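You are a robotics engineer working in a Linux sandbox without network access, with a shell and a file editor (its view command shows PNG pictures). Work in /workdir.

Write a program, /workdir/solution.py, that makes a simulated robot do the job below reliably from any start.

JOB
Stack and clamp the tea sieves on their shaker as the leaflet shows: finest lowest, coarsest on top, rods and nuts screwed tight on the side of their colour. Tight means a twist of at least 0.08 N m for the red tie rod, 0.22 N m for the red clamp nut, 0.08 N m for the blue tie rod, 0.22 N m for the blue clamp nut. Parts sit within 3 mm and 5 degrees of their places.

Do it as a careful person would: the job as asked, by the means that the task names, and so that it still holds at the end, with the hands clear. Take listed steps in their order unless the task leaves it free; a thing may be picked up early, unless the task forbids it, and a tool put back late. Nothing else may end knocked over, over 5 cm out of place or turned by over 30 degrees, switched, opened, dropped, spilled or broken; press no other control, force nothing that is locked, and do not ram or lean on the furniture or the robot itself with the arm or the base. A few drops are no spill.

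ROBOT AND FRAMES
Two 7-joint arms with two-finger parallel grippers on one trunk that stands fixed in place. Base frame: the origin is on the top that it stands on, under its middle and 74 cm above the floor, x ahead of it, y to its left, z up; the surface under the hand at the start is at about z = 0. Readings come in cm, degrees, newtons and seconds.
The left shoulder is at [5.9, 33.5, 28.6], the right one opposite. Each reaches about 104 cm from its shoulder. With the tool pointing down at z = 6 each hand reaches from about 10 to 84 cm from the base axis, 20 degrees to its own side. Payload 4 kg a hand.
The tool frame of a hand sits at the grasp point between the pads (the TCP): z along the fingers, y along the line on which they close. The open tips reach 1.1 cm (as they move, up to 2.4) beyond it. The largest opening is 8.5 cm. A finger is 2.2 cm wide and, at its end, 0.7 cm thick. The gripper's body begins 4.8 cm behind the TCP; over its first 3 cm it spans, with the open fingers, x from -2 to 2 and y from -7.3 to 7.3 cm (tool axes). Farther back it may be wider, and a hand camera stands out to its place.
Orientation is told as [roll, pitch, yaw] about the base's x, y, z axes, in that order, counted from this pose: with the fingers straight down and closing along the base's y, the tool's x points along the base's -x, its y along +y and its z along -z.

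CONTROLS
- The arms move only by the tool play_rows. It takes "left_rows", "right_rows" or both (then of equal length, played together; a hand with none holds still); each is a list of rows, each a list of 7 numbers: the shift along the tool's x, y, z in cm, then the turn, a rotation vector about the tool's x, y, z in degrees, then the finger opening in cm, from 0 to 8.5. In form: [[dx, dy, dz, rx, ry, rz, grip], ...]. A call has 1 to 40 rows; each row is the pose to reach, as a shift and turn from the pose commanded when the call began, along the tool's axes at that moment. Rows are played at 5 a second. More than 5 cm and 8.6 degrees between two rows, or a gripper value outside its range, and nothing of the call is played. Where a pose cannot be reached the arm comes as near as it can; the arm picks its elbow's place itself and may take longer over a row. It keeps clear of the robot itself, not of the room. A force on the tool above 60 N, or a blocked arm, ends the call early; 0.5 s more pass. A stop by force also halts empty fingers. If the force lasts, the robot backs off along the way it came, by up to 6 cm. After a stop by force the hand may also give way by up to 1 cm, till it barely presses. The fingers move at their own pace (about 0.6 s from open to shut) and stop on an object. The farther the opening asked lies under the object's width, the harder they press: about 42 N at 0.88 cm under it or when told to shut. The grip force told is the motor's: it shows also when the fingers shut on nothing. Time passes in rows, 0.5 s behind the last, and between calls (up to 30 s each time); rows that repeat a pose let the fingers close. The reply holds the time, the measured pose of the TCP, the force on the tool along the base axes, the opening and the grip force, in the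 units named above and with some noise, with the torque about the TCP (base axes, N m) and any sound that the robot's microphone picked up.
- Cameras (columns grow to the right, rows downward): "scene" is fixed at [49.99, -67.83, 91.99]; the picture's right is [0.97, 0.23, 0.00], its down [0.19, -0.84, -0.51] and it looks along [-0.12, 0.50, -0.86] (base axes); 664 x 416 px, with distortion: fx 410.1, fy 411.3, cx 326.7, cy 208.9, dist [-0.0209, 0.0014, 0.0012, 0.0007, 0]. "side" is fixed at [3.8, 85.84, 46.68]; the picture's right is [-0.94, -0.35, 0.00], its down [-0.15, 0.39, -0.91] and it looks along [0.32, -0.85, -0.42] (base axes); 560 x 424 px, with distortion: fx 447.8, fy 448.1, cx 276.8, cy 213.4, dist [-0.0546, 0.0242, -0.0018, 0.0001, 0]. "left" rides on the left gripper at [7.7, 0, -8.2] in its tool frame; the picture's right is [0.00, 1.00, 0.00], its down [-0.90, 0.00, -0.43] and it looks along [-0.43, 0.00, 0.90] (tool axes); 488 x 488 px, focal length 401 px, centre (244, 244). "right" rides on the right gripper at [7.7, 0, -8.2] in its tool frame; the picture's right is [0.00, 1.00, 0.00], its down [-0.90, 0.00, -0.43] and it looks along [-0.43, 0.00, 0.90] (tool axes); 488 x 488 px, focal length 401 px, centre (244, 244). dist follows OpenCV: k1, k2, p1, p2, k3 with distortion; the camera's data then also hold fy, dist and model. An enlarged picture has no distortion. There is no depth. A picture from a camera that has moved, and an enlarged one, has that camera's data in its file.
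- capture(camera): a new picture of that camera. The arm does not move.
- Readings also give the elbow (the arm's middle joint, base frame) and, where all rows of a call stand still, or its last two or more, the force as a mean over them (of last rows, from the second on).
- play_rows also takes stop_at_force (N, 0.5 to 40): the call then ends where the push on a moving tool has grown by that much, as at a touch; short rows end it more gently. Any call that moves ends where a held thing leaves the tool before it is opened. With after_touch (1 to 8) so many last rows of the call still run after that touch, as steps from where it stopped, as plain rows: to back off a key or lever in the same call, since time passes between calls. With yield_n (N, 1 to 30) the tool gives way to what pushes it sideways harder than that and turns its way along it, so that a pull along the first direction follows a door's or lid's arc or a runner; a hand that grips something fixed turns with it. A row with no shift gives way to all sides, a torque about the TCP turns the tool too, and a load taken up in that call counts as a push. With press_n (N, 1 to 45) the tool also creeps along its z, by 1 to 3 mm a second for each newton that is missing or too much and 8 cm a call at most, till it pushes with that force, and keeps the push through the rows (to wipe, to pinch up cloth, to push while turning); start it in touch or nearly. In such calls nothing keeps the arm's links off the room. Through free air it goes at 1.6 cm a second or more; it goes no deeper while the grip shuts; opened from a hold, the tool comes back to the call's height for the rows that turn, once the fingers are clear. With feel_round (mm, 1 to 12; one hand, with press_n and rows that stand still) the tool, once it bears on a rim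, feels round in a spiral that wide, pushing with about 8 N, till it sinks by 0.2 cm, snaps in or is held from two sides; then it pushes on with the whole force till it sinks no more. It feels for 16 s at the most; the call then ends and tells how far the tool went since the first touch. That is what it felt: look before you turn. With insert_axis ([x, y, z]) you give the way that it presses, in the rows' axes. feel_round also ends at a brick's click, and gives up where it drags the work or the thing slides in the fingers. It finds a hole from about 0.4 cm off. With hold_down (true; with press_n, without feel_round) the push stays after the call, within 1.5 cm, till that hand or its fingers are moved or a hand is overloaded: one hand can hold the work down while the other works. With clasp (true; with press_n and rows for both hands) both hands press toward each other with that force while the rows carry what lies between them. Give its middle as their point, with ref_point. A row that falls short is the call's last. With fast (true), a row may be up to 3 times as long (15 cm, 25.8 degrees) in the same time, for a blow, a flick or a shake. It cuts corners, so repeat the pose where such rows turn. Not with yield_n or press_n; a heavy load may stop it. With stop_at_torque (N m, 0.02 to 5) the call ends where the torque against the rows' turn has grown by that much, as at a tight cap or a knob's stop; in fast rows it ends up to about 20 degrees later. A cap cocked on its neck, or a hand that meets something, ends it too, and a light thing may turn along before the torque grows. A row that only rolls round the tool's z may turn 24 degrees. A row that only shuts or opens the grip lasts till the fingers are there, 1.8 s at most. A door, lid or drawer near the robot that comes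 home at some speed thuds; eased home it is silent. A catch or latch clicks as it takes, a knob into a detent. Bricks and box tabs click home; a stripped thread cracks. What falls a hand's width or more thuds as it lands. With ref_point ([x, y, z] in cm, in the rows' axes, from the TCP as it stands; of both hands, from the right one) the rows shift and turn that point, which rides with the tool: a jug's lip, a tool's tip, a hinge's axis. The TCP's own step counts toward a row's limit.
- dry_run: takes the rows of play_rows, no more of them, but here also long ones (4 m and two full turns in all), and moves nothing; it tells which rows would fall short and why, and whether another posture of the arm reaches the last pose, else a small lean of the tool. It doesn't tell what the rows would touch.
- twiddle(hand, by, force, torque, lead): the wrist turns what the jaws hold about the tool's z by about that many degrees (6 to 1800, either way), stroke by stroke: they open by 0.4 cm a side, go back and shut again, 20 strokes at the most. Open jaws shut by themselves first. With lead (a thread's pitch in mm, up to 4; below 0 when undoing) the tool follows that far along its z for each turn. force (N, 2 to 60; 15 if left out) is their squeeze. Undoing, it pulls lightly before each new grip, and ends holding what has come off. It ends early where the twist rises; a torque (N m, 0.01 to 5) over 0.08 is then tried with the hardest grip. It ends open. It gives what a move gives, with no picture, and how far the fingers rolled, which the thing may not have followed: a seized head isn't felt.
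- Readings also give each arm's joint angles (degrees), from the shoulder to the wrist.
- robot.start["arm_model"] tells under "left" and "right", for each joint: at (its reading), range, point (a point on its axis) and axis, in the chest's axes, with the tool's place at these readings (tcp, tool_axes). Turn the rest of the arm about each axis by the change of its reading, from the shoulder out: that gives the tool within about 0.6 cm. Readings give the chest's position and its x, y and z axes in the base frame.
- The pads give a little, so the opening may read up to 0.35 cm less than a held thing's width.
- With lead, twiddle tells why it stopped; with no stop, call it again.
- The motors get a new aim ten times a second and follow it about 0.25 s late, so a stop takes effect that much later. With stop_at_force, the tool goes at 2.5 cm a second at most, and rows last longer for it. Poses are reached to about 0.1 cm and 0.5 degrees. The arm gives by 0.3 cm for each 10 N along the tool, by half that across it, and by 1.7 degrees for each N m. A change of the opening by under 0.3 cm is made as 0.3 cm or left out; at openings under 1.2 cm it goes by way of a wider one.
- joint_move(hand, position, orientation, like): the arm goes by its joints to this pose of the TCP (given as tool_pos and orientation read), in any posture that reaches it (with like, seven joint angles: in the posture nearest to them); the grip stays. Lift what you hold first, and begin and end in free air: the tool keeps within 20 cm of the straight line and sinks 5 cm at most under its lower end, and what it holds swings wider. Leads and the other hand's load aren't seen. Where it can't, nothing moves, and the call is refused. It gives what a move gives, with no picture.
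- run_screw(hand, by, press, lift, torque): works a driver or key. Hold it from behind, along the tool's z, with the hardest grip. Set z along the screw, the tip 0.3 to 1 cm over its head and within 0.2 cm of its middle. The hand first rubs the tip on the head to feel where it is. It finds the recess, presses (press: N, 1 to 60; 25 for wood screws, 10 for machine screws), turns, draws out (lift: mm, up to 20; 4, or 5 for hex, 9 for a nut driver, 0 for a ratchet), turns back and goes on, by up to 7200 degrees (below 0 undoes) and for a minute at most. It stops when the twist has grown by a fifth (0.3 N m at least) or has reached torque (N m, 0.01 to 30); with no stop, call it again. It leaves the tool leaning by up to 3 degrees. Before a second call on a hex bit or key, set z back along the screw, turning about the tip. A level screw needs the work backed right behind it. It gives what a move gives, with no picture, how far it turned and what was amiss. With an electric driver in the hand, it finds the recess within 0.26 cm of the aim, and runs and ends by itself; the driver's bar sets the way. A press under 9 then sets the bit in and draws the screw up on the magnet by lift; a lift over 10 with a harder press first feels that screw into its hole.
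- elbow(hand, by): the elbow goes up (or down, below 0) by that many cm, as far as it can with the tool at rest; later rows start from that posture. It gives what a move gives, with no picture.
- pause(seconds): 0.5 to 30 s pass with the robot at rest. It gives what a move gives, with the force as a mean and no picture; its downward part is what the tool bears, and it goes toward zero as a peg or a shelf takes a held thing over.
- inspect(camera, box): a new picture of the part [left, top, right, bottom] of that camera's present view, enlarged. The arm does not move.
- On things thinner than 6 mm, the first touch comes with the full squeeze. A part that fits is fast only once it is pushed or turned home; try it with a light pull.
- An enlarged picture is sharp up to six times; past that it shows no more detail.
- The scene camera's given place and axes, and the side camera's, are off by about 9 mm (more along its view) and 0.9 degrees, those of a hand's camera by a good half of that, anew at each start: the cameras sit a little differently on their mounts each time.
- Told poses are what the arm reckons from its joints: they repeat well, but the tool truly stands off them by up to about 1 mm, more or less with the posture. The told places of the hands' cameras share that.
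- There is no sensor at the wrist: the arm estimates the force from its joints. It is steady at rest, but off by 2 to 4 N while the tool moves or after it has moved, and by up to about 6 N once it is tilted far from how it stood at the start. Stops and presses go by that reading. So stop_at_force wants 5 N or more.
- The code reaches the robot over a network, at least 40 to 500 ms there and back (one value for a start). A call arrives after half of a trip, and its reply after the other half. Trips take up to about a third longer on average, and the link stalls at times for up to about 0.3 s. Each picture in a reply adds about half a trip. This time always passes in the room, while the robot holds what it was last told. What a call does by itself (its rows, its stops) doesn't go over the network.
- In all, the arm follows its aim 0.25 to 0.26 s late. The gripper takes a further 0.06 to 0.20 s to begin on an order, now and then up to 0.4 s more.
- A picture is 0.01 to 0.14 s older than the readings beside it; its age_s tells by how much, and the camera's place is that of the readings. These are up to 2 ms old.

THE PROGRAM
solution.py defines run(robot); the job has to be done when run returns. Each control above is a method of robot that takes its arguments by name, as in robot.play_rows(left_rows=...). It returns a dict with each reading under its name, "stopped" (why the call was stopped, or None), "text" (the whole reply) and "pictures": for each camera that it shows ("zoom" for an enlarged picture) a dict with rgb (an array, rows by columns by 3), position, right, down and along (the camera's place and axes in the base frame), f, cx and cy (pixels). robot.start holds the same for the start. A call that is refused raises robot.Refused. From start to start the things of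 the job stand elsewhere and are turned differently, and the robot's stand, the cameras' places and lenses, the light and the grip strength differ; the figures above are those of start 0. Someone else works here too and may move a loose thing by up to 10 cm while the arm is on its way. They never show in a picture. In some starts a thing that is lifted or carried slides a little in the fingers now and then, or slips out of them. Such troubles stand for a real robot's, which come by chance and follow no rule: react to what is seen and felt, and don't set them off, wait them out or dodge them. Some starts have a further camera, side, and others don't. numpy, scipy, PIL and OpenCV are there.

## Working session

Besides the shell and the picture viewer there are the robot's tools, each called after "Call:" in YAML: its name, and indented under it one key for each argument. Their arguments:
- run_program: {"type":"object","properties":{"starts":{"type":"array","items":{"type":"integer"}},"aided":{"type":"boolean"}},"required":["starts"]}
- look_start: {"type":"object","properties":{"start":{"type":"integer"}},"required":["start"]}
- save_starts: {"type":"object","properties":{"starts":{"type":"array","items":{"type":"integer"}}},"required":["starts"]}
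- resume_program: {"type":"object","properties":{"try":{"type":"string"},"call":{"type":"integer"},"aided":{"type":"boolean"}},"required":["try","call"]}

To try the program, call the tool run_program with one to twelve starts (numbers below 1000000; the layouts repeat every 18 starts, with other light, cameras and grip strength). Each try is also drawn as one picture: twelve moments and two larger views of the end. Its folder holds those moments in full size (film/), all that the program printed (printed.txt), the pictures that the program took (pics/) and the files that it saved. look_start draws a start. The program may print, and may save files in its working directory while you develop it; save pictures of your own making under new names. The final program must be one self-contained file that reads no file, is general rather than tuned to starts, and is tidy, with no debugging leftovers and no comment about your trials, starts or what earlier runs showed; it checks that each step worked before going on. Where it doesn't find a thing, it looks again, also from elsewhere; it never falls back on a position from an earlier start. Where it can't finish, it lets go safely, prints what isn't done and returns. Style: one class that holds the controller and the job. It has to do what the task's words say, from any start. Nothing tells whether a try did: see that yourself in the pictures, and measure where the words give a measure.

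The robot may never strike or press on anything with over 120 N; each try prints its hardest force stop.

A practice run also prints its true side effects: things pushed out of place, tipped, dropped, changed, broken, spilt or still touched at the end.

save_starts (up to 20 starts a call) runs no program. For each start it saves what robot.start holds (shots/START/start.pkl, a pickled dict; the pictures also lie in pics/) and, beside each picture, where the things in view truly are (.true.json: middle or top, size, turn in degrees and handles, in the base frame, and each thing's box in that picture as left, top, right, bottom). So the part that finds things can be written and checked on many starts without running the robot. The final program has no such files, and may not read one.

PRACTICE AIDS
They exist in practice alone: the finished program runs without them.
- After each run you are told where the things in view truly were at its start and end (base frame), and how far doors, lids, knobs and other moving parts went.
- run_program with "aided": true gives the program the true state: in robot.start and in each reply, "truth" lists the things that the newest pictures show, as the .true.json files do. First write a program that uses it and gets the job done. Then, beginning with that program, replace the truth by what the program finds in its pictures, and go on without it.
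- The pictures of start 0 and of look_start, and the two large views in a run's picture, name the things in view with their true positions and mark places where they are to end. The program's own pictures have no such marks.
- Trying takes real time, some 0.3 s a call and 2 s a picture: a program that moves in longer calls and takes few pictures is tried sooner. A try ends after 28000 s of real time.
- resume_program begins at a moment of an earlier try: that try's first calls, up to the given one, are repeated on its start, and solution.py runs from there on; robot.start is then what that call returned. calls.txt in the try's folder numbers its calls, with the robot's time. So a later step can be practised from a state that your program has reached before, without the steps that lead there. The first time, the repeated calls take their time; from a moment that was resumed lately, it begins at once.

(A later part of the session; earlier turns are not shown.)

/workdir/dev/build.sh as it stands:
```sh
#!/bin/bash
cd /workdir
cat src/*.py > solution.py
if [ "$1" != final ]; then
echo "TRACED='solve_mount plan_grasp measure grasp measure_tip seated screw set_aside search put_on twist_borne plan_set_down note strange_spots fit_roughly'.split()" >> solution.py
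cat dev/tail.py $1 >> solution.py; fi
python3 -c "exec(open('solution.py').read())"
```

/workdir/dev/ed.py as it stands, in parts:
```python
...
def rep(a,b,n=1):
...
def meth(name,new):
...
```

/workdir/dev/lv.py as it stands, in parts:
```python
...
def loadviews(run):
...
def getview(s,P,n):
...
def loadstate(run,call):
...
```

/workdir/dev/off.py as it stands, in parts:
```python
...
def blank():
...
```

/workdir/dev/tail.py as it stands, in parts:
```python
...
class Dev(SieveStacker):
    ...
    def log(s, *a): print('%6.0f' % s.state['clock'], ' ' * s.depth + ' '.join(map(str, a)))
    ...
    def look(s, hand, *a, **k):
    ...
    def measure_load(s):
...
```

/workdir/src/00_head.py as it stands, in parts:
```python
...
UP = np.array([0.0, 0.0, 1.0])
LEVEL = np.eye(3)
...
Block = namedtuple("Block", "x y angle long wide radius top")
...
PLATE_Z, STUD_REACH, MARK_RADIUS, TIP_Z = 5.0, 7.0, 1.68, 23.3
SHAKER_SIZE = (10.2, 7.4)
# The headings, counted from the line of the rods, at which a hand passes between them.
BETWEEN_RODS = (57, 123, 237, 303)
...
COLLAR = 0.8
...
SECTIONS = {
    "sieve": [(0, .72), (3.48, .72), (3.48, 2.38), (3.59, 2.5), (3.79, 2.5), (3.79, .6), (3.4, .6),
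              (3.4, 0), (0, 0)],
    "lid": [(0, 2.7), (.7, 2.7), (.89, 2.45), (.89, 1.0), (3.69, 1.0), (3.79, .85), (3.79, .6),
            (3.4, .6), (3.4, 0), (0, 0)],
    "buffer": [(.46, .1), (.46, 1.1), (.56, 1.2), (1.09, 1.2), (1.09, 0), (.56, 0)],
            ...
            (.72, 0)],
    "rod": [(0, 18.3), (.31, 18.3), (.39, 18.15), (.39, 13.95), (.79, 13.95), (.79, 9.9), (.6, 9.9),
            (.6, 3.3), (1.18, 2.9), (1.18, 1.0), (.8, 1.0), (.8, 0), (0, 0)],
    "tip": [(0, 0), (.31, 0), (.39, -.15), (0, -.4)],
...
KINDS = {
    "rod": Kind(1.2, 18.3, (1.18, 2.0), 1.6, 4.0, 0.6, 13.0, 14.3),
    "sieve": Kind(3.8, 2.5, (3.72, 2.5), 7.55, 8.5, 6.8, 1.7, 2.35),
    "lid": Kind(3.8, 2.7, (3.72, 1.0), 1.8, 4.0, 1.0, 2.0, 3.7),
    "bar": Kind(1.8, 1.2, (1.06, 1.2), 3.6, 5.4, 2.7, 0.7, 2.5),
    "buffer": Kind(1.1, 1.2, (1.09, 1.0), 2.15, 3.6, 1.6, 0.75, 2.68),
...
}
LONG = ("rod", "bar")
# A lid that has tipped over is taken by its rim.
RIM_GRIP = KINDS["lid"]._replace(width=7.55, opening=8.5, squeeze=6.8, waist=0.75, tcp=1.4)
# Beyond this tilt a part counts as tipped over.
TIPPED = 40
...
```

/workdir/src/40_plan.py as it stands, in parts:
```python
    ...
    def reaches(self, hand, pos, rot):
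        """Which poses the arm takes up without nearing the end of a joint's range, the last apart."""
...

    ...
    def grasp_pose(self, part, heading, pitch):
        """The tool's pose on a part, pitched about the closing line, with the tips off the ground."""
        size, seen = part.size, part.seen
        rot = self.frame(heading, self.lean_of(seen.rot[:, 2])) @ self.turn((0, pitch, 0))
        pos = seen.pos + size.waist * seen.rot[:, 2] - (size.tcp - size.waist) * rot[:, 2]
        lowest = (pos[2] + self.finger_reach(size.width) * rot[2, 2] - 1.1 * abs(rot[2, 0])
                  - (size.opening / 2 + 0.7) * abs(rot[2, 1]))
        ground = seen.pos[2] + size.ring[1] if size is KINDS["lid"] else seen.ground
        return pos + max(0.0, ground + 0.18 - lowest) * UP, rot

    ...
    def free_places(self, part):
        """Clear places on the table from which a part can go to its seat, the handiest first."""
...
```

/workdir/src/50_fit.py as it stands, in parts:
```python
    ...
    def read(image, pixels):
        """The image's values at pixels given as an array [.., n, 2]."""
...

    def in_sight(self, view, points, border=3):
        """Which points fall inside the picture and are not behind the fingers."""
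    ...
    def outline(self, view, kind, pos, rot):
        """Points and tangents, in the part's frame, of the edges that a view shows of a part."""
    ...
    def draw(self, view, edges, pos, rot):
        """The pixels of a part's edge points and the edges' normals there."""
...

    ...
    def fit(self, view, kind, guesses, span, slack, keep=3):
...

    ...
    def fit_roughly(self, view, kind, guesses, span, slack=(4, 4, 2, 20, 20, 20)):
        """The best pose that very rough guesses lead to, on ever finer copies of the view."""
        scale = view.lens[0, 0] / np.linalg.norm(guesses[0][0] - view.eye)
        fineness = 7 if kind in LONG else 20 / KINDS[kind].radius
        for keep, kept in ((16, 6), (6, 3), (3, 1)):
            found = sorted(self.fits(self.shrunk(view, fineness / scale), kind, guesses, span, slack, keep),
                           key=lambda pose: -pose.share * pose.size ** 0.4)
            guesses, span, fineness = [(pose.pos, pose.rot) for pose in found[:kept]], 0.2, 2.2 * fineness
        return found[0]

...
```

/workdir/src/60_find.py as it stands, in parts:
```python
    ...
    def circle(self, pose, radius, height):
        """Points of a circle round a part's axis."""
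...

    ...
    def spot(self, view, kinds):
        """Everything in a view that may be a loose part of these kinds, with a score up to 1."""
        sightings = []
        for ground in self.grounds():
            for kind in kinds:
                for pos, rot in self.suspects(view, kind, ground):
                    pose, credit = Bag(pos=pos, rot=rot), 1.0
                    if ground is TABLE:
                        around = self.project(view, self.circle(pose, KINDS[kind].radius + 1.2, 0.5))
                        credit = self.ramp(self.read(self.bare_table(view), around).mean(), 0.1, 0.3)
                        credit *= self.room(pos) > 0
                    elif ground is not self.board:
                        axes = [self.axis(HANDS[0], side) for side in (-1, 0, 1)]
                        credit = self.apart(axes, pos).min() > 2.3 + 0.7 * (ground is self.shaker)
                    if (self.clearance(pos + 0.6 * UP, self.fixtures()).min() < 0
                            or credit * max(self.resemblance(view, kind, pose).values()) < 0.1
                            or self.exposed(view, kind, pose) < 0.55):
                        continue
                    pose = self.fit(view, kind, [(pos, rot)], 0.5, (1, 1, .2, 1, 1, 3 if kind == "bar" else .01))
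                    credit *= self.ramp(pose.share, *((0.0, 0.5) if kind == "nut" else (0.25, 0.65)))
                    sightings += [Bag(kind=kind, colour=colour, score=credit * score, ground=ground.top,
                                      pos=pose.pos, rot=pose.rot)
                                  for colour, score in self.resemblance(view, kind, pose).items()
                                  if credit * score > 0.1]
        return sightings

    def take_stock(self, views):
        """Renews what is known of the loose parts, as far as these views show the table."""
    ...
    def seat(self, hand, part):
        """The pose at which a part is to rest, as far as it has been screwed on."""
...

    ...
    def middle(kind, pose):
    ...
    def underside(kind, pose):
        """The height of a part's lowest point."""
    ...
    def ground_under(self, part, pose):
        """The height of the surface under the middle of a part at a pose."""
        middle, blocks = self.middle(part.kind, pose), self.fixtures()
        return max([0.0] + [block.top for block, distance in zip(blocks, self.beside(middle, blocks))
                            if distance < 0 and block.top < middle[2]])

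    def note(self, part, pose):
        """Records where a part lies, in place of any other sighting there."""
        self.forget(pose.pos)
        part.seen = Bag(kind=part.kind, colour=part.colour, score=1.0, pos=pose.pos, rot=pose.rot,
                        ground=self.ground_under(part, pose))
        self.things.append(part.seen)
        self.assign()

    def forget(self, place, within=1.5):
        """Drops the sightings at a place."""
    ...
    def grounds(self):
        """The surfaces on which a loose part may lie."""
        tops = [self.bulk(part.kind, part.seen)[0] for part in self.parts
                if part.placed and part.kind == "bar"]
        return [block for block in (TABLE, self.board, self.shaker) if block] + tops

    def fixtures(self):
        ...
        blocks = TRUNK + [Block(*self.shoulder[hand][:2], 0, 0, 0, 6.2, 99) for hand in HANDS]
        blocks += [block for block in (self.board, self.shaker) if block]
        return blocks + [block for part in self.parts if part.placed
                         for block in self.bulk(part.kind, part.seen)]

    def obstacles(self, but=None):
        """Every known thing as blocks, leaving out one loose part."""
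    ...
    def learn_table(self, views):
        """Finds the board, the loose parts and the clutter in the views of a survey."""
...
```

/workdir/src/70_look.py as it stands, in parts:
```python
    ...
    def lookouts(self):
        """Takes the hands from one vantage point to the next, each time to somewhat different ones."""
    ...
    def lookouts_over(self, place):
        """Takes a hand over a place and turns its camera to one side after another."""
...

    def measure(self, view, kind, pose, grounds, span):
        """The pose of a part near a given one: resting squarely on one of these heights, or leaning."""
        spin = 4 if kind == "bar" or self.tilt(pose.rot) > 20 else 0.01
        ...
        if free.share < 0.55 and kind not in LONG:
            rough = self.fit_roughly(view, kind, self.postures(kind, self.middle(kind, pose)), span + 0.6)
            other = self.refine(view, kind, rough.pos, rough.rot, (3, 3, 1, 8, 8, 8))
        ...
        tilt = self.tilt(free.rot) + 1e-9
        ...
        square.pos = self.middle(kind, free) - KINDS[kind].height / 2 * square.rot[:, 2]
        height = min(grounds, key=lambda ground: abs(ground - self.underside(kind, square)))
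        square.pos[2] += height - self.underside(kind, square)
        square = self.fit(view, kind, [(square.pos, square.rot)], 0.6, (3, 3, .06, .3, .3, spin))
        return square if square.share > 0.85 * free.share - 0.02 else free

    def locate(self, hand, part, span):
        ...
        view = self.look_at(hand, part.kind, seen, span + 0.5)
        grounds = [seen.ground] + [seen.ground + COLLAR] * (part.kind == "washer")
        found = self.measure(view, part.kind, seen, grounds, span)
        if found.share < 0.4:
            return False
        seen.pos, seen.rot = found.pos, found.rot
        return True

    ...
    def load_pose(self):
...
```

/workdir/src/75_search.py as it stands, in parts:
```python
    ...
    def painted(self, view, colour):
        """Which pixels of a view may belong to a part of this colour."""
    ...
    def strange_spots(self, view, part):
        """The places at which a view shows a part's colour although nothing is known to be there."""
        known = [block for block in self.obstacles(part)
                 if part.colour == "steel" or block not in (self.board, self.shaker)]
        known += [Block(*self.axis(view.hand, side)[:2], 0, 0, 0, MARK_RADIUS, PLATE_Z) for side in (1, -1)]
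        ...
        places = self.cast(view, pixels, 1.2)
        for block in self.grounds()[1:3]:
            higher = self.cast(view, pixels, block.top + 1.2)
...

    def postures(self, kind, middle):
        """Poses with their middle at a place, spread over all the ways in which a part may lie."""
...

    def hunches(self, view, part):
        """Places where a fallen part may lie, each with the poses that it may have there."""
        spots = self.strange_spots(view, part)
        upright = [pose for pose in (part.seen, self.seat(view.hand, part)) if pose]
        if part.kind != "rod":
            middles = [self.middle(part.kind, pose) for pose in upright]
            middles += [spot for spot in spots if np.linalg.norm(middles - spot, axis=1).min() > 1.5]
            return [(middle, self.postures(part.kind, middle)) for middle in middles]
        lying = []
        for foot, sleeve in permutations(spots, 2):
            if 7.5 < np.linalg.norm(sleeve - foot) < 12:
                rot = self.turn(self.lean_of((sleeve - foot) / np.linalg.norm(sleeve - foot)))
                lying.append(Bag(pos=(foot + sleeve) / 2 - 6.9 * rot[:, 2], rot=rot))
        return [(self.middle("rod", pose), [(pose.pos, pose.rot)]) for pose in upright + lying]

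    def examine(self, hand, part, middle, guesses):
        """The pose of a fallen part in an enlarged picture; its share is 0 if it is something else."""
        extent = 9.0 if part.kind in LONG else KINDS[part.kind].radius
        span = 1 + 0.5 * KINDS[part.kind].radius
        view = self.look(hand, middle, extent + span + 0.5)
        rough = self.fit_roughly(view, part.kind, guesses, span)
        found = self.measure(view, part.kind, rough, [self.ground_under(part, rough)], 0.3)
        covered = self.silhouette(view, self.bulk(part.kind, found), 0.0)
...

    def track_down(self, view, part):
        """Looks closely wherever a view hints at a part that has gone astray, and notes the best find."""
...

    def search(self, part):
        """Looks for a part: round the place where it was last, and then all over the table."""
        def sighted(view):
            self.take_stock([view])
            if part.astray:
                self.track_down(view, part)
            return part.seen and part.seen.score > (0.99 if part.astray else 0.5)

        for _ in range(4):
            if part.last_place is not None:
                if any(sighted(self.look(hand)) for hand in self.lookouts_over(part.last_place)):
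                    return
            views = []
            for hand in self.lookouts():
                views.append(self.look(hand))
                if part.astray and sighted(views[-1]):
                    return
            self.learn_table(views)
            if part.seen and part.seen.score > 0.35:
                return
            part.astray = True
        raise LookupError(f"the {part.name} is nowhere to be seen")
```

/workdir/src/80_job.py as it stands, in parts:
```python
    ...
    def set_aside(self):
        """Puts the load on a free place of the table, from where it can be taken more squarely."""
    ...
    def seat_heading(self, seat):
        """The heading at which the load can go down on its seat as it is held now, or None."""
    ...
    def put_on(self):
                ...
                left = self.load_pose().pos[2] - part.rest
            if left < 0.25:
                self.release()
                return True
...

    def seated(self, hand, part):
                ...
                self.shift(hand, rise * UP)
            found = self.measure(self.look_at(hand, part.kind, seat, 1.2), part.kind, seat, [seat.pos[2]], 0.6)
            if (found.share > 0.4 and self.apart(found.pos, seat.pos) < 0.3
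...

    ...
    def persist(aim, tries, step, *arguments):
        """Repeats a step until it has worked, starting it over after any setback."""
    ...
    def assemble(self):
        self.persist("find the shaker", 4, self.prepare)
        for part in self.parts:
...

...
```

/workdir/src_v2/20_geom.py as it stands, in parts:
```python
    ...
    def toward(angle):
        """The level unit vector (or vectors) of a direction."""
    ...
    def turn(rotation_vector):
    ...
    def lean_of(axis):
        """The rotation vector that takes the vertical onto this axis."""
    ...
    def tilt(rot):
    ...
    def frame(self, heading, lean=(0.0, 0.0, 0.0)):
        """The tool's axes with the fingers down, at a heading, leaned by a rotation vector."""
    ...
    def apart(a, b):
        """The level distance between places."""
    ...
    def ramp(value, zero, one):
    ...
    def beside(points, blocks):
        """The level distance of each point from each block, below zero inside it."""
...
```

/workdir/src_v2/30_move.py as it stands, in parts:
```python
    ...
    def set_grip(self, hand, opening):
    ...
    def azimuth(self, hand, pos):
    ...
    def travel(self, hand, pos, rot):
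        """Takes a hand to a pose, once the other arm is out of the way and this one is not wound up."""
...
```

View /workdir/dev/m.png

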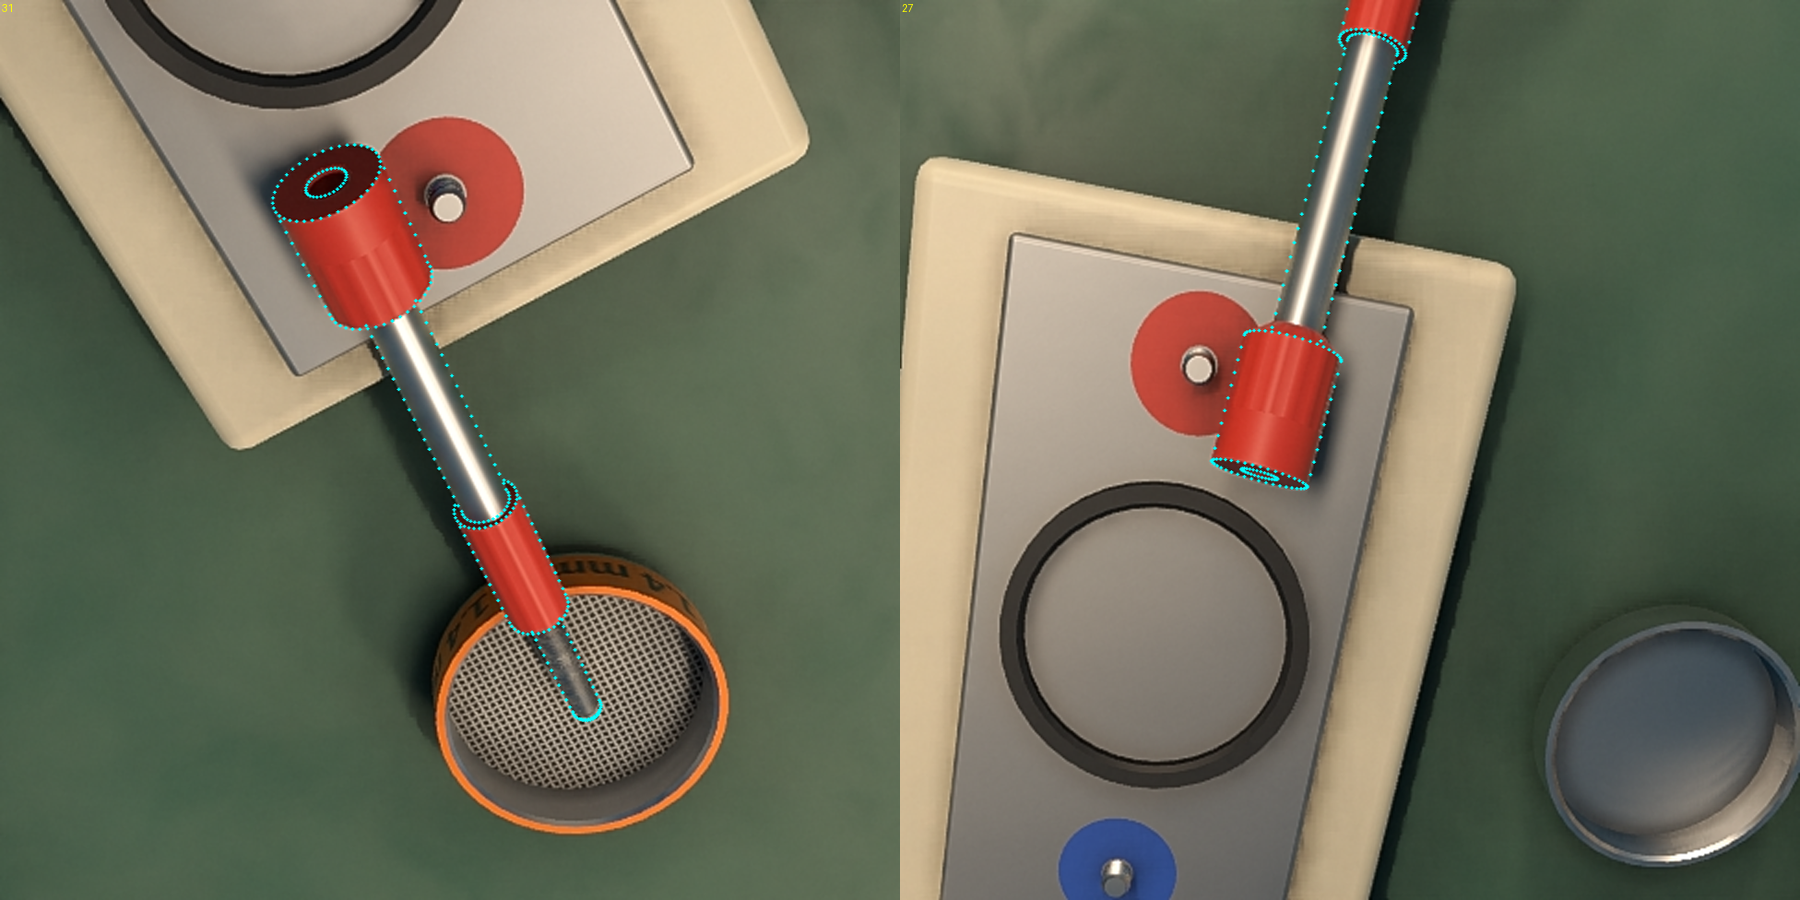

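```bash
cd /workdir && cp -r src src_v3 && cat > dev/t.py <<'E'
exec(open('/workdir/dev/lv.py').read())
old=SECTIONS['rod']
top=[(0, 18.3), (.31, 18.3), (.39, 18.15), (.39, 13.95), (.79, 13.95)]
M={'old':old,
 'a':top+[(.79,9.9),(.5,9.9),(.5,3.3),(1.18,2.9),(1.18,0),(.45,0),(.45,1),(0,1)],
 'b':top+[(.79,10),(.49,10),(.49,3.3),(1.19,2.9),(1.19,0),(.45,0),(.45,1),(0,1)],
 'c':top+[(.79,10),(.49,10),(.49,3.2),(.8,3.2),(1.18,2.9),(1.18,0),(.45,0),(.45,1),(0,1)],
 'd':top+[(.79,10.1),(.55,10.0),(.55,3.3),(1.18,2.9),(1.18,0),(.45,0),(.45,1),(0,1)]}
res={k:[] for k in M}
for run in sorted(glob.glob('runs/021_*')):
    P=loadviews(run); s=blank()
    for n,p in enumerate(P):
        if 'rod' in p['part'] and 'tie' in p['part'] and p['tag'] in('locate','seated','measure_load'):
            T=[t for t in p['truth'] if t['name']==p['part']]
            if not T: continue
            v=getview(s,P,n); c=np.array(T[0]['centre'])
            if p['tag']=='locate': pos,rot=p['seen']['pos'],p['seen']['rot']
            elif p['tag']=='seated': pos,rot=c-9.15*UP,LEVEL
            else: pos,rot=v.tool_pos+v.tool_rot@p['held']['pos'],v.tool_rot@p['held']['rot']
            line=''
            for k in M:
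                SECTIONS['rod']=M[k]; s.sections={}
                f=s.fit(v,'rod',[(pos,rot)],.8,(3,3,1,8,8,4)); e=s.middle('rod',f)-c; res[k].append((f.share,np.linalg.norm(e)))
                line+=' | %.2f %.2f %.1f'%(f.share,np.linalg.norm(e),s.tilt(f.rot)-T[0]['tilt'])
            print(run[-2:],n,p['tag'][:6],T[0]['tilt'],line)
print({k:np.mean(r,0) for k,r in res.items()})
E
python3 dev/t.py
```

```text
16 21 locate 0  | 0.83 0.84 0.6 | 0.78 0.79 0.6 | 0.74 0.75 0.5 | 0.72 0.74 0.5 | 0.83 0.66 0.4
16 22 locate 0  | 0.78 0.61 0.7 | 0.71 0.57 0.6 | 0.69 0.50 0.5 | 0.69 0.50 0.6 | 0.80 0.41 0.4
16 25 locate 0  | 0.77 0.69 0.6 | 0.79 0.67 0.5 | 0.78 0.62 0.5 | 0.73 0.62 0.5 | 0.81 0.54 0.3
16 26 locate 0  | 0.74 0.60 0.7 | 0.81 0.54 0.5 | 0.79 0.46 0.4 | 0.76 0.48 0.5 | 0.80 0.44 0.4
16 27 measur 0  | 0.82 0.34 0.8 | 0.62 0.32 0.8 | 0.58 0.30 0.7 | 0.59 0.25 0.7 | 0.70 0.25 0.6
16 28 measur 0  | 0.83 0.35 0.8 | 0.61 0.32 0.8 | 0.58 0.28 0.6 | 0.59 0.24 0.6 | 0.70 0.23 0.6
16 29 measur 0  | 0.81 0.36 0.6 | 0.65 0.35 0.8 | 0.62 0.24 0.5 | 0.62 0.21 0.5 | 0.74 0.21 0.4
16 30 seated 0  | 0.72 0.54 0.6 | 0.66 0.51 0.6 | 0.69 0.45 0.6 | 0.62 0.45 0.6 | 0.78 0.37 0.4
16 31 seated 0  | 0.87 0.16 0.0 | 0.77 0.19 0.3 | 0.76 0.17 0.3 | 0.73 0.17 0.3 | 0.87 0.12 0.2
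16 33 locate 0  | 0.66 0.89 0.6 | 0.65 0.83 0.6 | 0.63 0.79 0.5 | 0.60 0.82 0.5 | 0.67 0.68 0.5
16 34 locate 0  | 0.72 0.52 0.5 | 0.69 0.49 0.5 | 0.69 0.40 0.4 | 0.66 0.41 0.4 | 0.78 0.33 0.3
16 38 locate 0  | 0.71 0.57 0.4 | 0.75 0.59 0.5 | 0.72 0.58 0.5 | 0.69 0.56 0.4 | 0.74 0.45 0.3
16 39 locate 0  | 0.73 0.55 0.6 | 0.74 0.50 0.6 | 0.74 0.45 0.5 | 0.71 0.44 0.5 | 0.76 0.37 0.4
16 40 measur 1  | 0.75 0.33 0.2 | 0.65 0.30 0.2 | 0.59 0.25 -0.0 | 0.58 0.22 -0.0 | 0.76 0.23 0.0
16 41 measur 1  | 0.76 0.33 -0.6 | 0.66 0.32 -0.6 | 0.63 0.23 -0.6 | 0.62 0.21 -0.6 | 0.75 0.23 -0.6
16 42 measur 0  | 0.76 0.31 0.6 | 0.63 0.30 0.8 | 0.59 0.17 0.5 | 0.58 0.18 0.4 | 0.71 0.20 0.4
16 43 seated 0  | 0.74 0.51 0.5 | 0.70 0.45 0.5 | 0.70 0.39 0.4 | 0.65 0.39 0.4 | 0.75 0.31 0.3
16 44 seated 0  | 0.74 0.48 0.4 | 0.70 0.43 0.4 | 0.71 0.34 0.3 | 0.66 0.35 0.3 | 0.76 0.28 0.2
t3 21 locate 0  | 0.84 0.52 0.2 | 0.76 0.52 0.2 | 0.76 0.51 0.3 | 0.73 0.52 0.4 | 0.83 0.41 0.3
t3 22 locate 0  | 0.87 0.32 0.1 | 0.77 0.33 0.2 | 0.77 0.30 0.2 | 0.73 0.30 0.3 | 0.85 0.24 0.2
t3 27 locate 69  | 0.52 0.59 -6.1 | 0.43 0.67 -6.6 | 0.42 0.85 -6.2 | 0.45 0.61 -6.6 | 0.42 0.79 -6.3
t3 28 locate 69  | 0.49 0.75 -6.2 | 0.40 0.91 -6.4 | 0.40 0.88 -6.5 | 0.38 0.88 -6.5 | 0.40 0.92 -6.6
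t3 29 measur 0  | 0.75 0.05 0.2 | 0.75 0.05 0.2 | 0.75 0.05 0.2 | 0.75 0.05 0.2 | 0.75 0.05 0.2
t3 30 measur 0  | 0.73 0.04 0.2 | 0.73 0.04 0.2 | 0.74 0.04 0.2 | 0.73 0.04 0.2 | 0.73 0.04 0.2
t3 31 seated 0  | 0.77 0.14 0.0 | 0.69 0.20 0.2 | 0.68 0.19 0.2 | 0.64 0.22 0.2 | 0.73 0.14 0.2
t3 32 seated 0  | 0.87 0.27 0.1 | 0.79 0.29 0.3 | 0.77 0.27 0.2 | 0.73 0.28 0.3 | 0.85 0.20 0.1
t3 34 locate 0  | 0.80 0.62 0.3 | 0.78 0.67 0.4 | 0.78 0.64 0.3 | 0.73 0.63 0.4 | 0.82 0.56 0.3
t3 35 locate 0  | 0.80 0.41 0.3 | 0.73 0.41 0.3 | 0.73 0.37 0.2 | 0.68 0.36 0.2 | 0.80 0.32 0.2
t3 40 locate 92  | 0.75 0.34 0.4 | 0.78 0.46 0.9 | 0.76 0.32 0.6 | 0.73 0.32 0.7 | 0.54 0.61 -2.2
t3 41 locate 92  | 0.77 0.25 0.3 | 0.79 0.35 0.8 | 0.77 0.27 0.6 | 0.72 0.25 0.6 | 0.68 0.19 0.5
t3 42 measur 0  | 0.87 0.15 0.1 | 0.69 0.17 0.2 | 0.68 0.14 0.2 | 0.64 0.14 0.3 | 0.68 0.12 0.2
t3 43 measur 0  | 0.87 0.21 0.2 | 0.69 0.24 0.3 | 0.68 0.20 0.3 | 0.64 0.21 0.3 | 0.68 0.18 0.3
t3 44 seated 0  | 0.85 0.25 0.2 | 0.71 0.26 0.4 | 0.71 0.18 0.2 | 0.68 0.18 0.2 | 0.77 0.13 0.1
t3 45 seated 0  | 0.74 0.35 0.1 | 0.73 0.37 0.3 | 0.74 0.31 0.2 | 0.70 0.31 0.2 | 0.75 0.25 0.1
t7 21 locate 0  | 0.85 0.36 0.2 | 0.76 0.41 0.4 | 0.75 0.39 0.4 | 0.73 0.40 0.4 | 0.84 0.31 0.4
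t7 22 locate 0  | 0.87 0.15 0.1 | 0.77 0.17 0.3 | 0.74 0.14 0.3 | 0.71 0.13 0.3 | 0.87 0.08 0.2
{'old': array([0.77, 0.41]), 'a': array([0.7 , 0.42]), 'b': array([0.69, 0.37]), 'c': array([0.66, 0.36]), 'd': array([0.74, 0.33])}
```

```bash
cd /workdir && cat > dev/t.py <<'E'
exec(open('/workdir/dev/lv.py').read())
cases=[]
for run,ns in (('runs/021_start16',(22,26,27,31,34,41)),('runs/021_start3',(22,40,41,42,44)),('runs/021_start7',(22,27,31,32))):
    P=loadviews(run); s=blank()
    for n in ns:
        p=P[n]; T=[t for t in p['truth'] if t['name']==p['part']]; v=getview(s,P,n); c=np.array(T[0]['centre'])
        if p['tag']=='locate': rot=p['seen']['rot']
        elif p['tag']=='seated': rot=LEVEL
        elif p['tag']=='examine': rot=s.turn(s.lean_of(np.array([.1,.952,-.289])))
        else: rot=v.tool_rot@p['held']['rot']
        cases.append((v,c-9.15*rot[:,2],rot))
def model(x):
    rt,zt,rs,zs,rh,zc,rf,zf,zb,zk=x
    return [(0,18.3),(.31,18.3),(rt,18.15),(rt,zt),(rs,zt),(rs,zs),(rh,zk),(rh,zc),(rf,zf),(rf,zb),(0,zb)]
def score(x):
    SECTIONS['rod']=model(x); s.sections={}
    return np.array([s.fit(v,'rod',[(pos,rot)],.3,(1,1,.03,2,2,2)).share for v,pos,rot in cases])
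x=np.array([.39,13.95,.79,10.1,.53,3.3,1.18,2.9,0,10.0]); st=[.01,.08,.015,.1,.04,.12,.02,.1,.1,.12]; b=score(x).mean()
for it in range(3):
    for i in range(10):
        for d in (1,-1):
            y=x.copy(); y[i]+=d*st[i]; c=score(y).mean()
            if c>b+.002: x,b=y,c; break
    print(x,b,flush=True)
print(score(x))
E
time python3 dev/t.py
```

```text
[ 0.38 14.03  0.79 10.    0.57  3.3   1.18  3.    0.   10.  ] 0.8172284
[ 0.38 14.03  0.78 10.    0.57  3.42  1.18  3.    0.   10.  ] 0.8227702
[ 0.38 14.03  0.78 10.    0.61  3.42  1.18  3.    0.   10.  ] 0.8340632
[0.76 0.77 0.77 0.9  0.72 0.76 0.91 0.85 0.83 0.83 0.87 0.92 0.87 0.86 0.9 ]
real	0m26.481s
user	0m25.593s
sys	0m0.213s
```

```bash
cd /workdir && cat dev/ed.py && cat > dev/e9.py <<'E'
exec(open('/workdir/dev/ed.py').read())
rep('''(.39, 13.95), (.79, 13.95), (.79, 9.9), (.6, 9.9),
            (.6, 3.3), (1.18, 2.9), (1.18, 1.0), (.8, 1.0), (.8, 0), (0, 0)],''','''(.39, 14), (.79, 14), (.79, 10), (.6, 10),
            (.6, 3.4), (1.18, 3), (1.18, 0), (0, 0)],''')
rep('''SHAKER_SIZE = (10.2, 7.4)
''','''# The half sides of the shaker and of its plate, and the height of the ledge round the plate.
SHAKER_SIZE, PLATE_SIZE, LEDGE_Z = (10.2, 7.4), (9.05, 4.9), 4.4
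''')
rep('''LONG = ("rod", "bar")
''','''LONG = ("rod", "bar")
# These are the same either way up.
TWO_FACED = ("bar", "buffer", "washer")
''')
rep('''        blocks += [block for block in (self.board, self.shaker) if block]
''','''        if self.board:
            blocks.append(self.board)
        if self.shaker:
            blocks += [self.shaker._replace(top=LEDGE_Z), Block(*self.shaker[:3], *PLATE_SIZE, 0, PLATE_Z)]
''')
rep('''if part.placed and part.kind == "bar"]''','''if part.placed and part.kind in ("lid", "bar")]''')
rep('''if distance < 0 and block.top < middle[2]])''','''if distance < 0 and block.top < middle[2] + 0.8])''')
rep('''        known = [block for block in self.obstacles(part)
                 if part.colour == "steel" or block not in (self.board, self.shaker)]''','''        known = [block for block in self.obstacles(part) if part.colour == "steel" or block.radius]''')
rep('''self.grounds()[1:3]''','''self.grounds()[1:]''')
meth('postures','''    def postures(self, kind, place):
        """Poses spread over all the ways in which a part may lie with its middle at a place.

        A rod has one of its two coloured pieces there instead.
        """
        if kind == "rod":
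            rots = [self.turn(tilt * self.toward(angle)) for tilt in range(60, 115, 10) for angle in range(0, 360, 5)]
            return [(place - height * rot[:, 2], rot) for rot in rots for height in (1.5, 12.0)]
        if kind == "bar":
            rots = [self.turn(angle * UP) @ self.turn((0, tilt, 0))
                    for angle in range(0, 180, 8) for tilt in (0, -18, 18)]
        else:
            rots = [self.turn(tilt * self.toward(angle))
                    for tilt in np.arange(0, 91 if kind in TWO_FACED else 181, 22.5)
                    for angle in np.linspace(0, 360, 1 + int(15 * np.sin(np.radians(tilt))), endpoint=False)]
        return [(place - KINDS[kind].height / 2 * rot[:, 2], rot) for rot in rots]
''')
meth('hunches','''    def hunches(self, view, part):
        """Places where a fallen part may lie, each with the poses that it may have there."""
        hunches = []
        for pose in filter(None, (part.seen, self.seat(view.hand, part))):
            middle = self.middle(part.kind, pose)
            hunches.append((middle, [(pose.pos, pose.rot)] if part.kind == "rod" else self.postures(part.kind, middle)))
        for spot in self.strange_spots(view, part):
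            if all(np.linalg.norm(spot - place) > 1.5 for place, _ in hunches):
                hunches.append((spot, self.postures(part.kind, spot)))
        return hunches

    def paint_share(self, view, part, pose):
        """The share of the area inside a part's outline that has the part's colour."""
        pixels, _ = self.draw(view, self.outline(view, part.kind, pose.pos, pose.rot), pose.pos, pose.rot)
        if len(pixels) < 12:
            return 0.0
        inside = cv2.fillConvexPoly(np.zeros(view.rgb.shape[:2], np.uint8), cv2.convexHull(np.int32(pixels)), 1)
        return self.painted(view, part.colour)[inside > 0].mean()
''')
rep('''        grounds = [seen.ground] + [seen.ground + COLLAR] * (part.kind == "washer")
        found = self.measure(view, part.kind, seen, grounds, span)
        if found.share < 0.4:
            return False
        seen.pos, seen.rot = found.pos, found.rot
''','''        ground = self.ground_under(part, seen)
        on_peg = part.kind == "washer" and self.pegs and self.beside(seen.pos, self.pegs).min() < 0.5
        found = self.measure(view, part.kind, seen, ground + COLLAR * bool(on_peg), span)
        if found.share < 0.4:
            return False
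        seen.pos, seen.rot = found.pos, found.rot
''')
rep('''def measure(self, view, kind, pose, grounds, span):
        """The pose of a part near a given one: resting squarely on one of these heights, or leaning."""''','''def measure(self, view, kind, pose, ground, span):
        """The pose of a part near a given one: resting squarely on the ground at that height, or leaning."""''')
rep('''        height = min(grounds, key=lambda ground: abs(ground - self.underside(kind, square)))
        square.pos[2] += height - self.underside(kind, square)
''','''        square.pos[2] += ground - self.underside(kind, square)
''')
rep('''seat, [seat.pos[2]], 0.6)''','''seat, seat.pos[2], 0.6)''')
rep('''rough, [self.ground_under(part, rough)], 0.3)''','''rough, self.ground_under(part, rough), 0.3)''')
rep('''if size is KINDS["lid"] else seen.ground''','''if size is KINDS["lid"] else self.ground_under(part, seen)''')
rep('''score=credit * score, ground=ground.top,
                                      pos=pose.pos, rot=pose.rot)''','''score=credit * score, pos=pose.pos, rot=pose.rot)''')
rep('''pos=pose.pos, rot=pose.rot,
                        ground=self.ground_under(part, pose))''','''pos=pose.pos, rot=pose.rot)''')
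E
python3 dev/e9.py; grep -n "\.ground\b" src/*.py; cat > dev/ex.py <<'E'
# offline check of examine on logged views
exec(open('/workdir/dev/lv.py').read())
import re
def truth_of(p,part):
    return [t for t in p['truth'] or [] if t['name'].split()[-1]==('pan' if 'pan' in part.name else part.kind) and (part.kind not in('sieve','nut','rod') or part.colour in t['name'])]
def state_before(run,call):
    return loadstate(run,max(c for c in (int(re.findall(r'state_(\d+)',f)[0]) for f in glob.glob(run+'/state_*')) if c<call))
if sys.argv[0].endswith('ex.py'):
  for run in sorted(glob.glob('runs/'+sys.argv[1])):
    P=loadviews(run); cnt={}
    for n,p in enumerate(P):
        if p['tag']!='examine' or not re.search(sys.argv[2],p['part']): continue
        cnt[p['part']]=cnt.get(p['part'],0)+1
        if cnt[p['part']]>int(sys.argv[3]): continue
        s=state_before(run,p['call']); part=next(q for q in s.parts if q.name==p['part']); v=getview(s,P,n); t=time.time()
        m=p['args'][0]; r=s.fit_roughly(v,part.kind,s.postures(part.kind,m),1+.5*KINDS[part.kind].radius); f=s.measure(v,part.kind,r,s.ground_under(part,r),.3)
        T=min(truth_of(p,part),key=lambda t:np.linalg.norm(t['centre']-s.middle(part.kind,f)),default=dict(centre=UP,tilt=-1)); e=np.linalg.norm(T['centre']-s.middle(part.kind,f))
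        print(run[-2:],n,p['part'][:10],'OK ' if e<1 else 'no ','%.1f sh%.2f paint%.2f tilt %.0f/%d'%(e,f.share,s.paint_share(v,part,f),s.tilt(f.rot),T['tilt']))
E
python3 dev/ex.py '021*' 'sieve|pan|lid|bar|buffer|washer' 6 | sort -k4,4 -k3,3 | paste - - | column -t -s$'\t'
```

```text
import glob
def rep(a,b,n=1):
    hits=[f for f in sorted(glob.glob('/workdir/src/*.py')) if a in open(f).read()]
    c=sum(open(f).read().count(a) for f in hits)
    assert c==n,(c,a)
    for f in hits:
        t=open(f).read(); open(f,'w').write(t.replace(a,b))
def meth(name,new):
    import re
    for f in sorted(glob.glob('/workdir/src/*.py')):
        t=open(f).read(); m=re.search(r'(    @staticmethod\n)?    def '+name+r'\(.*?(?=\n    (?:def |@static|# ---)|\n\ndef |\Z)',t,re.S)
        if m:
            open(f,'w').write(t[:m.start()]+new.lstrip('\n')+t[m.end():] if new else t[:m.start()-1]+t[m.end():]); return
    assert 0,namebash: column: command not found
```

```bash
cd /workdir && python3 dev/ex.py '021*' 'sieve|pan|lid|bar|buffer|washer' 6 | sed 's/ sieve\| sie\| siev\| p\| of t\| of\| bar//' | sort -k4,4 -k3,3 | paste - - 
```

```text
t3 158 buffer  OK  0.1 sh0.96 paint0.89 tilt 0/0	t3 160 buffer  OK  0.1 sh0.97 paint0.89 tilt 0/0
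t3 173 buffer  OK  0.1 sh0.91 paint0.90 tilt 0/0	t3 186 washer  OK  0.1 sh0.91 paint0.95 tilt 0/180
t3 188 washer  OK  0.1 sh0.91 paint0.94 tilt 0/180	t3 210 washer  OK  0.1 sh0.89 paint0.90 tilt 0/180
t3 217 washer  OK  0.1 sh0.89 paint0.90 tilt 0/180	16 156 buffer  no  8.8 sh0.79 paint0.00 tilt 90/0
16 157 buffer  no  16.7 sh0.68 paint0.76 tilt 89/0	16 158 buffer  no  18.1 sh0.61 paint0.00 tilt 99/0
16 159 buffer  no  16.2 sh0.65 paint0.16 tilt 100/0	16 194 buffer  no  21.6 sh0.51 paint0.97 tilt 90/0
16 195 buffer  no  8.7 sh0.84 paint0.09 tilt 70/0	t3 159 buffer  no  19.4 sh0.75 paint0.02 tilt 93/0
t3 161 buffer  no  6.9 sh0.68 paint0.00 tilt 82/0	t3 162 buffer  no  15.6 sh0.48 paint0.01 tilt 81/0
t3 174 buffer  no  17.0 sh0.70 paint0.89 tilt 90/0	t3 187 washer  no  17.7 sh0.61 paint0.00 tilt 1/180
t3 211 washer  no  19.6 sh0.66 paint0.00 tilt 96/180	16 72 blue OK  0.1 sh0.85 paint0.09 tilt 0/0
16 74 blue OK  0.7 sh0.67 paint0.09 tilt 163/0	t3 74 blue OK  0.1 sh0.72 paint0.11 tilt 0/0
t3 78 blue OK  0.8 sh0.71 paint0.10 tilt 165/0	t3 80 blue OK  0.1 sh0.75 paint0.10 tilt 0/0
16 146 clamp OK  0.1 sh0.84 paint0.97 tilt 0/0	t3 146 clamp OK  0.1 sh1.00 paint0.96 tilt 0/0
16 84 green OK  0.1 sh0.84 paint0.11 tilt 0/0	16 85 green OK  0.1 sh0.83 paint0.11 tilt 0/0
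16 90 green OK  0.0 sh0.87 paint0.14 tilt 0/0	16 91 green OK  0.0 sh0.88 paint0.14 tilt 0/0
t3 90 green OK  0.0 sh0.89 paint0.10 tilt 0/0	t3 91 green OK  0.0 sh0.89 paint0.10 tilt 0/0
16 135 lid OK  0.1 sh0.72aint0.99 tilt 0/0	t3 136 lid OK  0.0 sh0.75aint0.99 tilt 0/0
t3 111 orange OK  0.1 sh0.82 paint0.13 tilt 0/0	16 49 receiver OK  0.2 sh0.83 paint0.99 tilt 0/0
t3 50 receiver OK  0.1 sh0.91 paint0.98 tilt 0/0	16 125 red OK  0.1 sh0.74 paint0.13 tilt 0/0
t3 123 red OK  0.1 sh0.79 paint0.12 tilt 0/0	16 60urple sie OK  0.2 sh0.79 paint0.16 tilt 29/29
16 62urple sie OK  0.2 sh0.77 paint0.16 tilt 29/29	t3 61urple sie OK  0.2 sh0.80 paint0.18 tilt 28/28
t3 63urple sie OK  0.2 sh0.80 paint0.18 tilt 28/28	t3 64urple sie OK  0.2 sh0.80 paint0.18 tilt 28/28
16 102 yellow OK  0.1 sh0.80 paint0.16 tilt 0/0	t3 101 yellow OK  0.1 sh0.84 paint0.15 tilt 0/0
16 73 blue no  19.3 sh0.51 paint0.00 tilt 162/0	t3 79 blue no  22.2 sh0.55 paint0.00 tilt 3/0
t3 147 clamp no  22.9 sh0.30 paint0.81 tilt 0/0	t3 148 clamp no  12.3 sh0.50 paint0.97 tilt 0/0
16 136 lid no  49.1 sh0.37aint0.69 tilt 38/0	16 112 orange no  14.7 sh0.49 paint0.00 tilt 90/14
16 113 orange no  1.2 sh0.62 paint0.08 tilt 169/14	16 50 receiver no  20.5 sh0.41 paint1.00 tilt 117/0
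t3 51 receiver no  19.8 sh0.34 paint1.00 tilt 180/0	16 61urple sie no  16.9 sh0.41 paint0.00 tilt 180/29
t3 62urple sie no  21.1 sh0.46 paint0.00 tilt 0/28	
```

```bash
cd /workdir && grep -h "measure view#.* nut .*-> " runs/020*/log.txt runs/017*/log.txt | sed 's/.*sh//;s/>//' | sort -n | tr '\n' ' '; cat > dev/e10.py <<'E'
exec(open('/workdir/dev/ed.py').read())
rep('''# Beyond this tilt''','''# The shares of a part's outline and of its area that usually show as edges and in its colour.
LOOKS = {"rod": (.8, .35), "sieve": (.8, .1), "lid": (.75, .9), "bar": (.85, .9), "buffer": (.92, .85),
         "washer": (.88, .85), "nut": (.7, .7)}
# Beyond this tilt''')
meth('examine','''    def examine(self, hand, part, place, guesses):
        """The pose of a fallen part in an enlarged picture, with a merit near 1 if it is that part."""
        size, (usual_share, usual_paint) = KINDS[part.kind], LOOKS[part.kind]
        span = 1 + 0.5 * size.radius
        view = self.look(hand, place, {"rod": 17, "bar": 9}.get(part.kind, size.radius) + span + 0.5)
        rough = self.fit_roughly(view, part.kind, guesses, span)
        found = self.measure(view, part.kind, rough, self.ground_under(part, rough), 0.3)
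        found.merit = found.share / usual_share * self.ramp(self.paint_share(view, part, found) / usual_paint, 0.2, 0.6)
        twins = [other.seen.pos for other in self.parts if other.placed and other.size.radius == size.radius]
        if (self.underside(part.kind, found) < self.ground_under(part, found) - 1.5 and part.kind not in LONG
                or any(np.linalg.norm(found.pos - twin) < 1 for twin in twins)):
            found.merit = 0.0
        if not self.in_sight(view, self.circle(found, size.radius, size.waist)).all():
            found.merit *= 0.75
        return found
''')
meth('track_down','''    def track_down(self, view, part, least):
        """Looks closely wherever a view hints at a part that has gone astray; tells if one is of merit."""
        self.take_stock([view])
        finds = [self.examine(view.hand, part, place, guesses) for place, guesses in self.hunches(view, part)
                 if self.in_sight(view, place, border=25)]
        best = max(finds, key=lambda found: found.merit, default=Bag(merit=0.0))
        if best.merit > least:
            if part.seen:
                self.forget(part.seen.pos)
            self.note(part, best)
        return best.merit > least
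''')
meth('search','''    def search(self, part):
        """Looks for a part round the place where it was last and all over the table, ever less strictly."""
        def sighted(view):
            if part.astray:
                return self.track_down(view, part, least) and part.seen
            self.take_stock([view])
            return part.seen and part.seen.score > 0.5

        for least in (0.85, 0.75, 0.65, 0.55):
            if part.last_place is not None:
                if any(sighted(self.look(hand)) for hand in self.lookouts_over(part.last_place)):
                    return
            views = []
            for hand in self.lookouts():
                views.append(self.look(hand))
                if part.astray and sighted(views[-1]):
                    return
            self.learn_table(views)
            if part.seen and part.seen.score > 0.35:
                return
            part.astray = True
        raise LookupError(f"the {part.name} is nowhere to be seen")
''')
rep('''key=lambda pose: -pose.share * pose.size ** 0.4)''','''key=lambda pose: -pose.share * pose.size ** 0.4 * (1 if pose.rot[2, 2] > -0.7 else 0.9))''')
rep('''            if left < 0.25:
''','''            if -0.38 < left < 0.25 or (left < 0 and attempt > 1):
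''')
E
python3 dev/e10.py
cat > dev/x_toss.py <<'E'
class Extra(Dev):
    def assemble(s):
        s.persist("find the shaker", 4, s.prepare); s.rng = np.random.default_rng(int(s.state['clock'] * 100))
        for i, times in ((15, 3), (16, 3), (11, 3), (13, 2), (9, 2), (3 + int(s.rng.integers(6)), 2), (int(s.rng.integers(2)), 2), (10, 1)):
            part = s.parts[i]
            for k in range(times + 1):
                s.toss = k < times
                if s.state['clock'] > 2600: return
                try: s.persist(part.name, 5, s.install, part)
                except LookupError as e: s.log('FAILED', e); s.persist('x', 3, s.finish); break
    def seated(s, hand, part): raise StopIteration
    def install(s, part):
        try: return super().install(part)
        except StopIteration: part.astray, part.last_place = s.toss, s.pose(part.hand)[0]; return True
    def put_on(s):
        part = s.load; s.measure_load()
        if s.seat_heading(s.seat(part.hand, part)) is None: return False
        s.log('INHAND', [(t['name'], t['tilt']) for t in s.pic['truth'] or [] if np.linalg.norm(t['centre'] - s.middle(part.kind, s.load_pose())) < 2])
        if not s.toss: s.set_aside(); return True
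        places = [p for p in s.free_places(part)[:900] if 30 < s.apart(p, s.shoulder[part.hand]) < 50 and p[0] > 22]; place = places[s.rng.integers(len(places))]
        az = s.azimuth(part.hand, place); tilt = s.rng.choice([0, s.rng.uniform(25, 70)]); rot = s.frame(az, tilt * s.toward(az - 90))
        pos = place + (s.rng.uniform(12, 26) + (12 if part.kind == 'rod' else 0)) * UP
        while not s.reaches(part.hand, pos, rot) and tilt > 0: tilt -= 5; rot = s.frame(az, tilt * s.toward(az - 90))
        s.travel(part.hand, pos, rot); s.log('TOSS', pos, tilt); s.load = None; s.set_grip(part.hand, 8.5); return True
E
dev/build.sh dev/x_toss.py; cat > dev/t.py <<'E'
exec(open('/workdir/dev/ex.py').read())
for run,ns in (('runs/021_start7',(23,25,29,34,36)),('runs/021_start3',(23,36)),('runs/020_start10',(23,24,25,26))):
    P=loadviews(run)
    for n in ns:
        p=P[n]
        if p['tag']!='search': continue
        s=state_before(run,p['call']); part=next(q for q in s.parts if not q.placed); v=getview(s,P,n)
        for m in s.strange_spots(v,part):
            t=time.time(); r=s.fit_roughly(v,part.kind,s.postures(part.kind,m),1.6); f=s.measure(v,part.kind,r,s.ground_under(part,r),.3)
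            print(run[-2:],n,m,s.middle('rod',f),'sh%.2f paint%.2f tilt %.0f'%(f.share,s.paint_share(v,part,f),s.tilt(f.rot)),[(t['centre'],t['tilt']) for t in truth_of(dict(p,truth=p.get('truth')),part)],'%.1fs'%(time.time()-t))
E
python3 dev/t.py
```

```text
0.60 0.61 0.63 0.63 0.64 0.64 0.64 0.64 0.65 0.65 0.65 0.65 0.65 0.65 0.65 0.66 0.66 0.67 0.67 0.67 0.67 0.67 0.67 0.67 0.67 0.67 0.67 0.67 0.67 0.68 0.68 0.68 0.68 0.68 0.68 0.68 0.68 0.68 0.68 0.68 0.69 0.69 0.69 0.69 0.69 0.70 0.70 0.70 0.70 0.70 0.70 0.70 0.70 0.70 0.70 0.70 0.71 0.71 0.71 0.71 0.71 0.71 0.71 0.71 0.71 0.71 0.71 0.72 0.72 0.72 0.72 0.73 0.73 0.73 0.73 0.74 0.74 0.76 0.76 0.78 0.78 t7 23 [37.15 41.58  1.2 ] [37.28 38.73  4.15] sh0.82 paint0.47 tilt 107 [([37.2, 38.7, 4.3], 107)] 10.7s
t7 25 [36.59 31.53  6.2 ] [37.31 38.65  4.1 ] sh0.81 paint0.41 tilt 107 [([37.2, 38.7, 4.3], 107)] 10.1s
t7 25 [37.65 40.17  1.2 ] [39.15 41.69  0.79] sh0.52 paint0.06 tilt 98 [([37.2, 38.7, 4.3], 107)] 7.8s
t7 29 [36.96 31.56  6.2 ] [37.38 38.79  3.91] sh0.81 paint0.52 tilt 106 [([37.2, 38.7, 4.3], 107)] 10.3s
t7 29 [37.94 41.44  1.2 ] [37.38 38.79  3.92] sh0.81 paint0.52 tilt 106 [([37.2, 38.7, 4.3], 107)] 10.1s
t7 34 [37.   32.26  6.2 ] [37.27 39.18  3.59] sh0.91 paint0.83 tilt 107 [([37.2, 38.7, 4.3], 107)] 8.8s
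t7 36 [36.82 41.22  1.2 ] [37.16 38.87  4.04] sh0.83 paint0.45 tilt 107 [([37.2, 38.7, 4.3], 107)] 10.7s
t7 36 [36.64 30.63  6.2 ] [37.17 38.87  4.06] sh0.82 paint0.45 tilt 107 [([37.2, 38.7, 4.3], 107)] 10.1s
t3 23 [ 35.98 -14.06   6.2 ] [ 36.17 -15.23   4.87] sh0.76 paint0.43 tilt 70 [([36.3, -15.2, 5.4], 69)] 10.1s
t3 23 [ 38.49 -22.23   1.7 ] [ 36.17 -15.23   4.87] sh0.77 paint0.43 tilt 70 [([36.3, -15.2, 5.4], 69)] 10.2s
t3 36 [ 30.74 -35.87   2.2 ] [ 31.33 -28.38   2.17] sh0.66 paint0.35 tilt 90 [([31.3, -28.5, 2.0], 92)] 10.0s
t3 36 [ 31.6  -25.38   2.2 ] [ 31.33 -28.38   2.17] sh0.65 paint0.35 tilt 90 [([31.3, -28.5, 2.0], 92)] 10.5s
10 23 [31.67 -6.81  1.2 ] [38.62 -9.75  1.16] sh0.58 paint0.41 tilt 90 [] 10.5s
10 23 [ 41.36 -10.73   1.2 ] [38.62 -9.75  1.16] sh0.58 paint0.41 tilt 90 [] 10.4s
```

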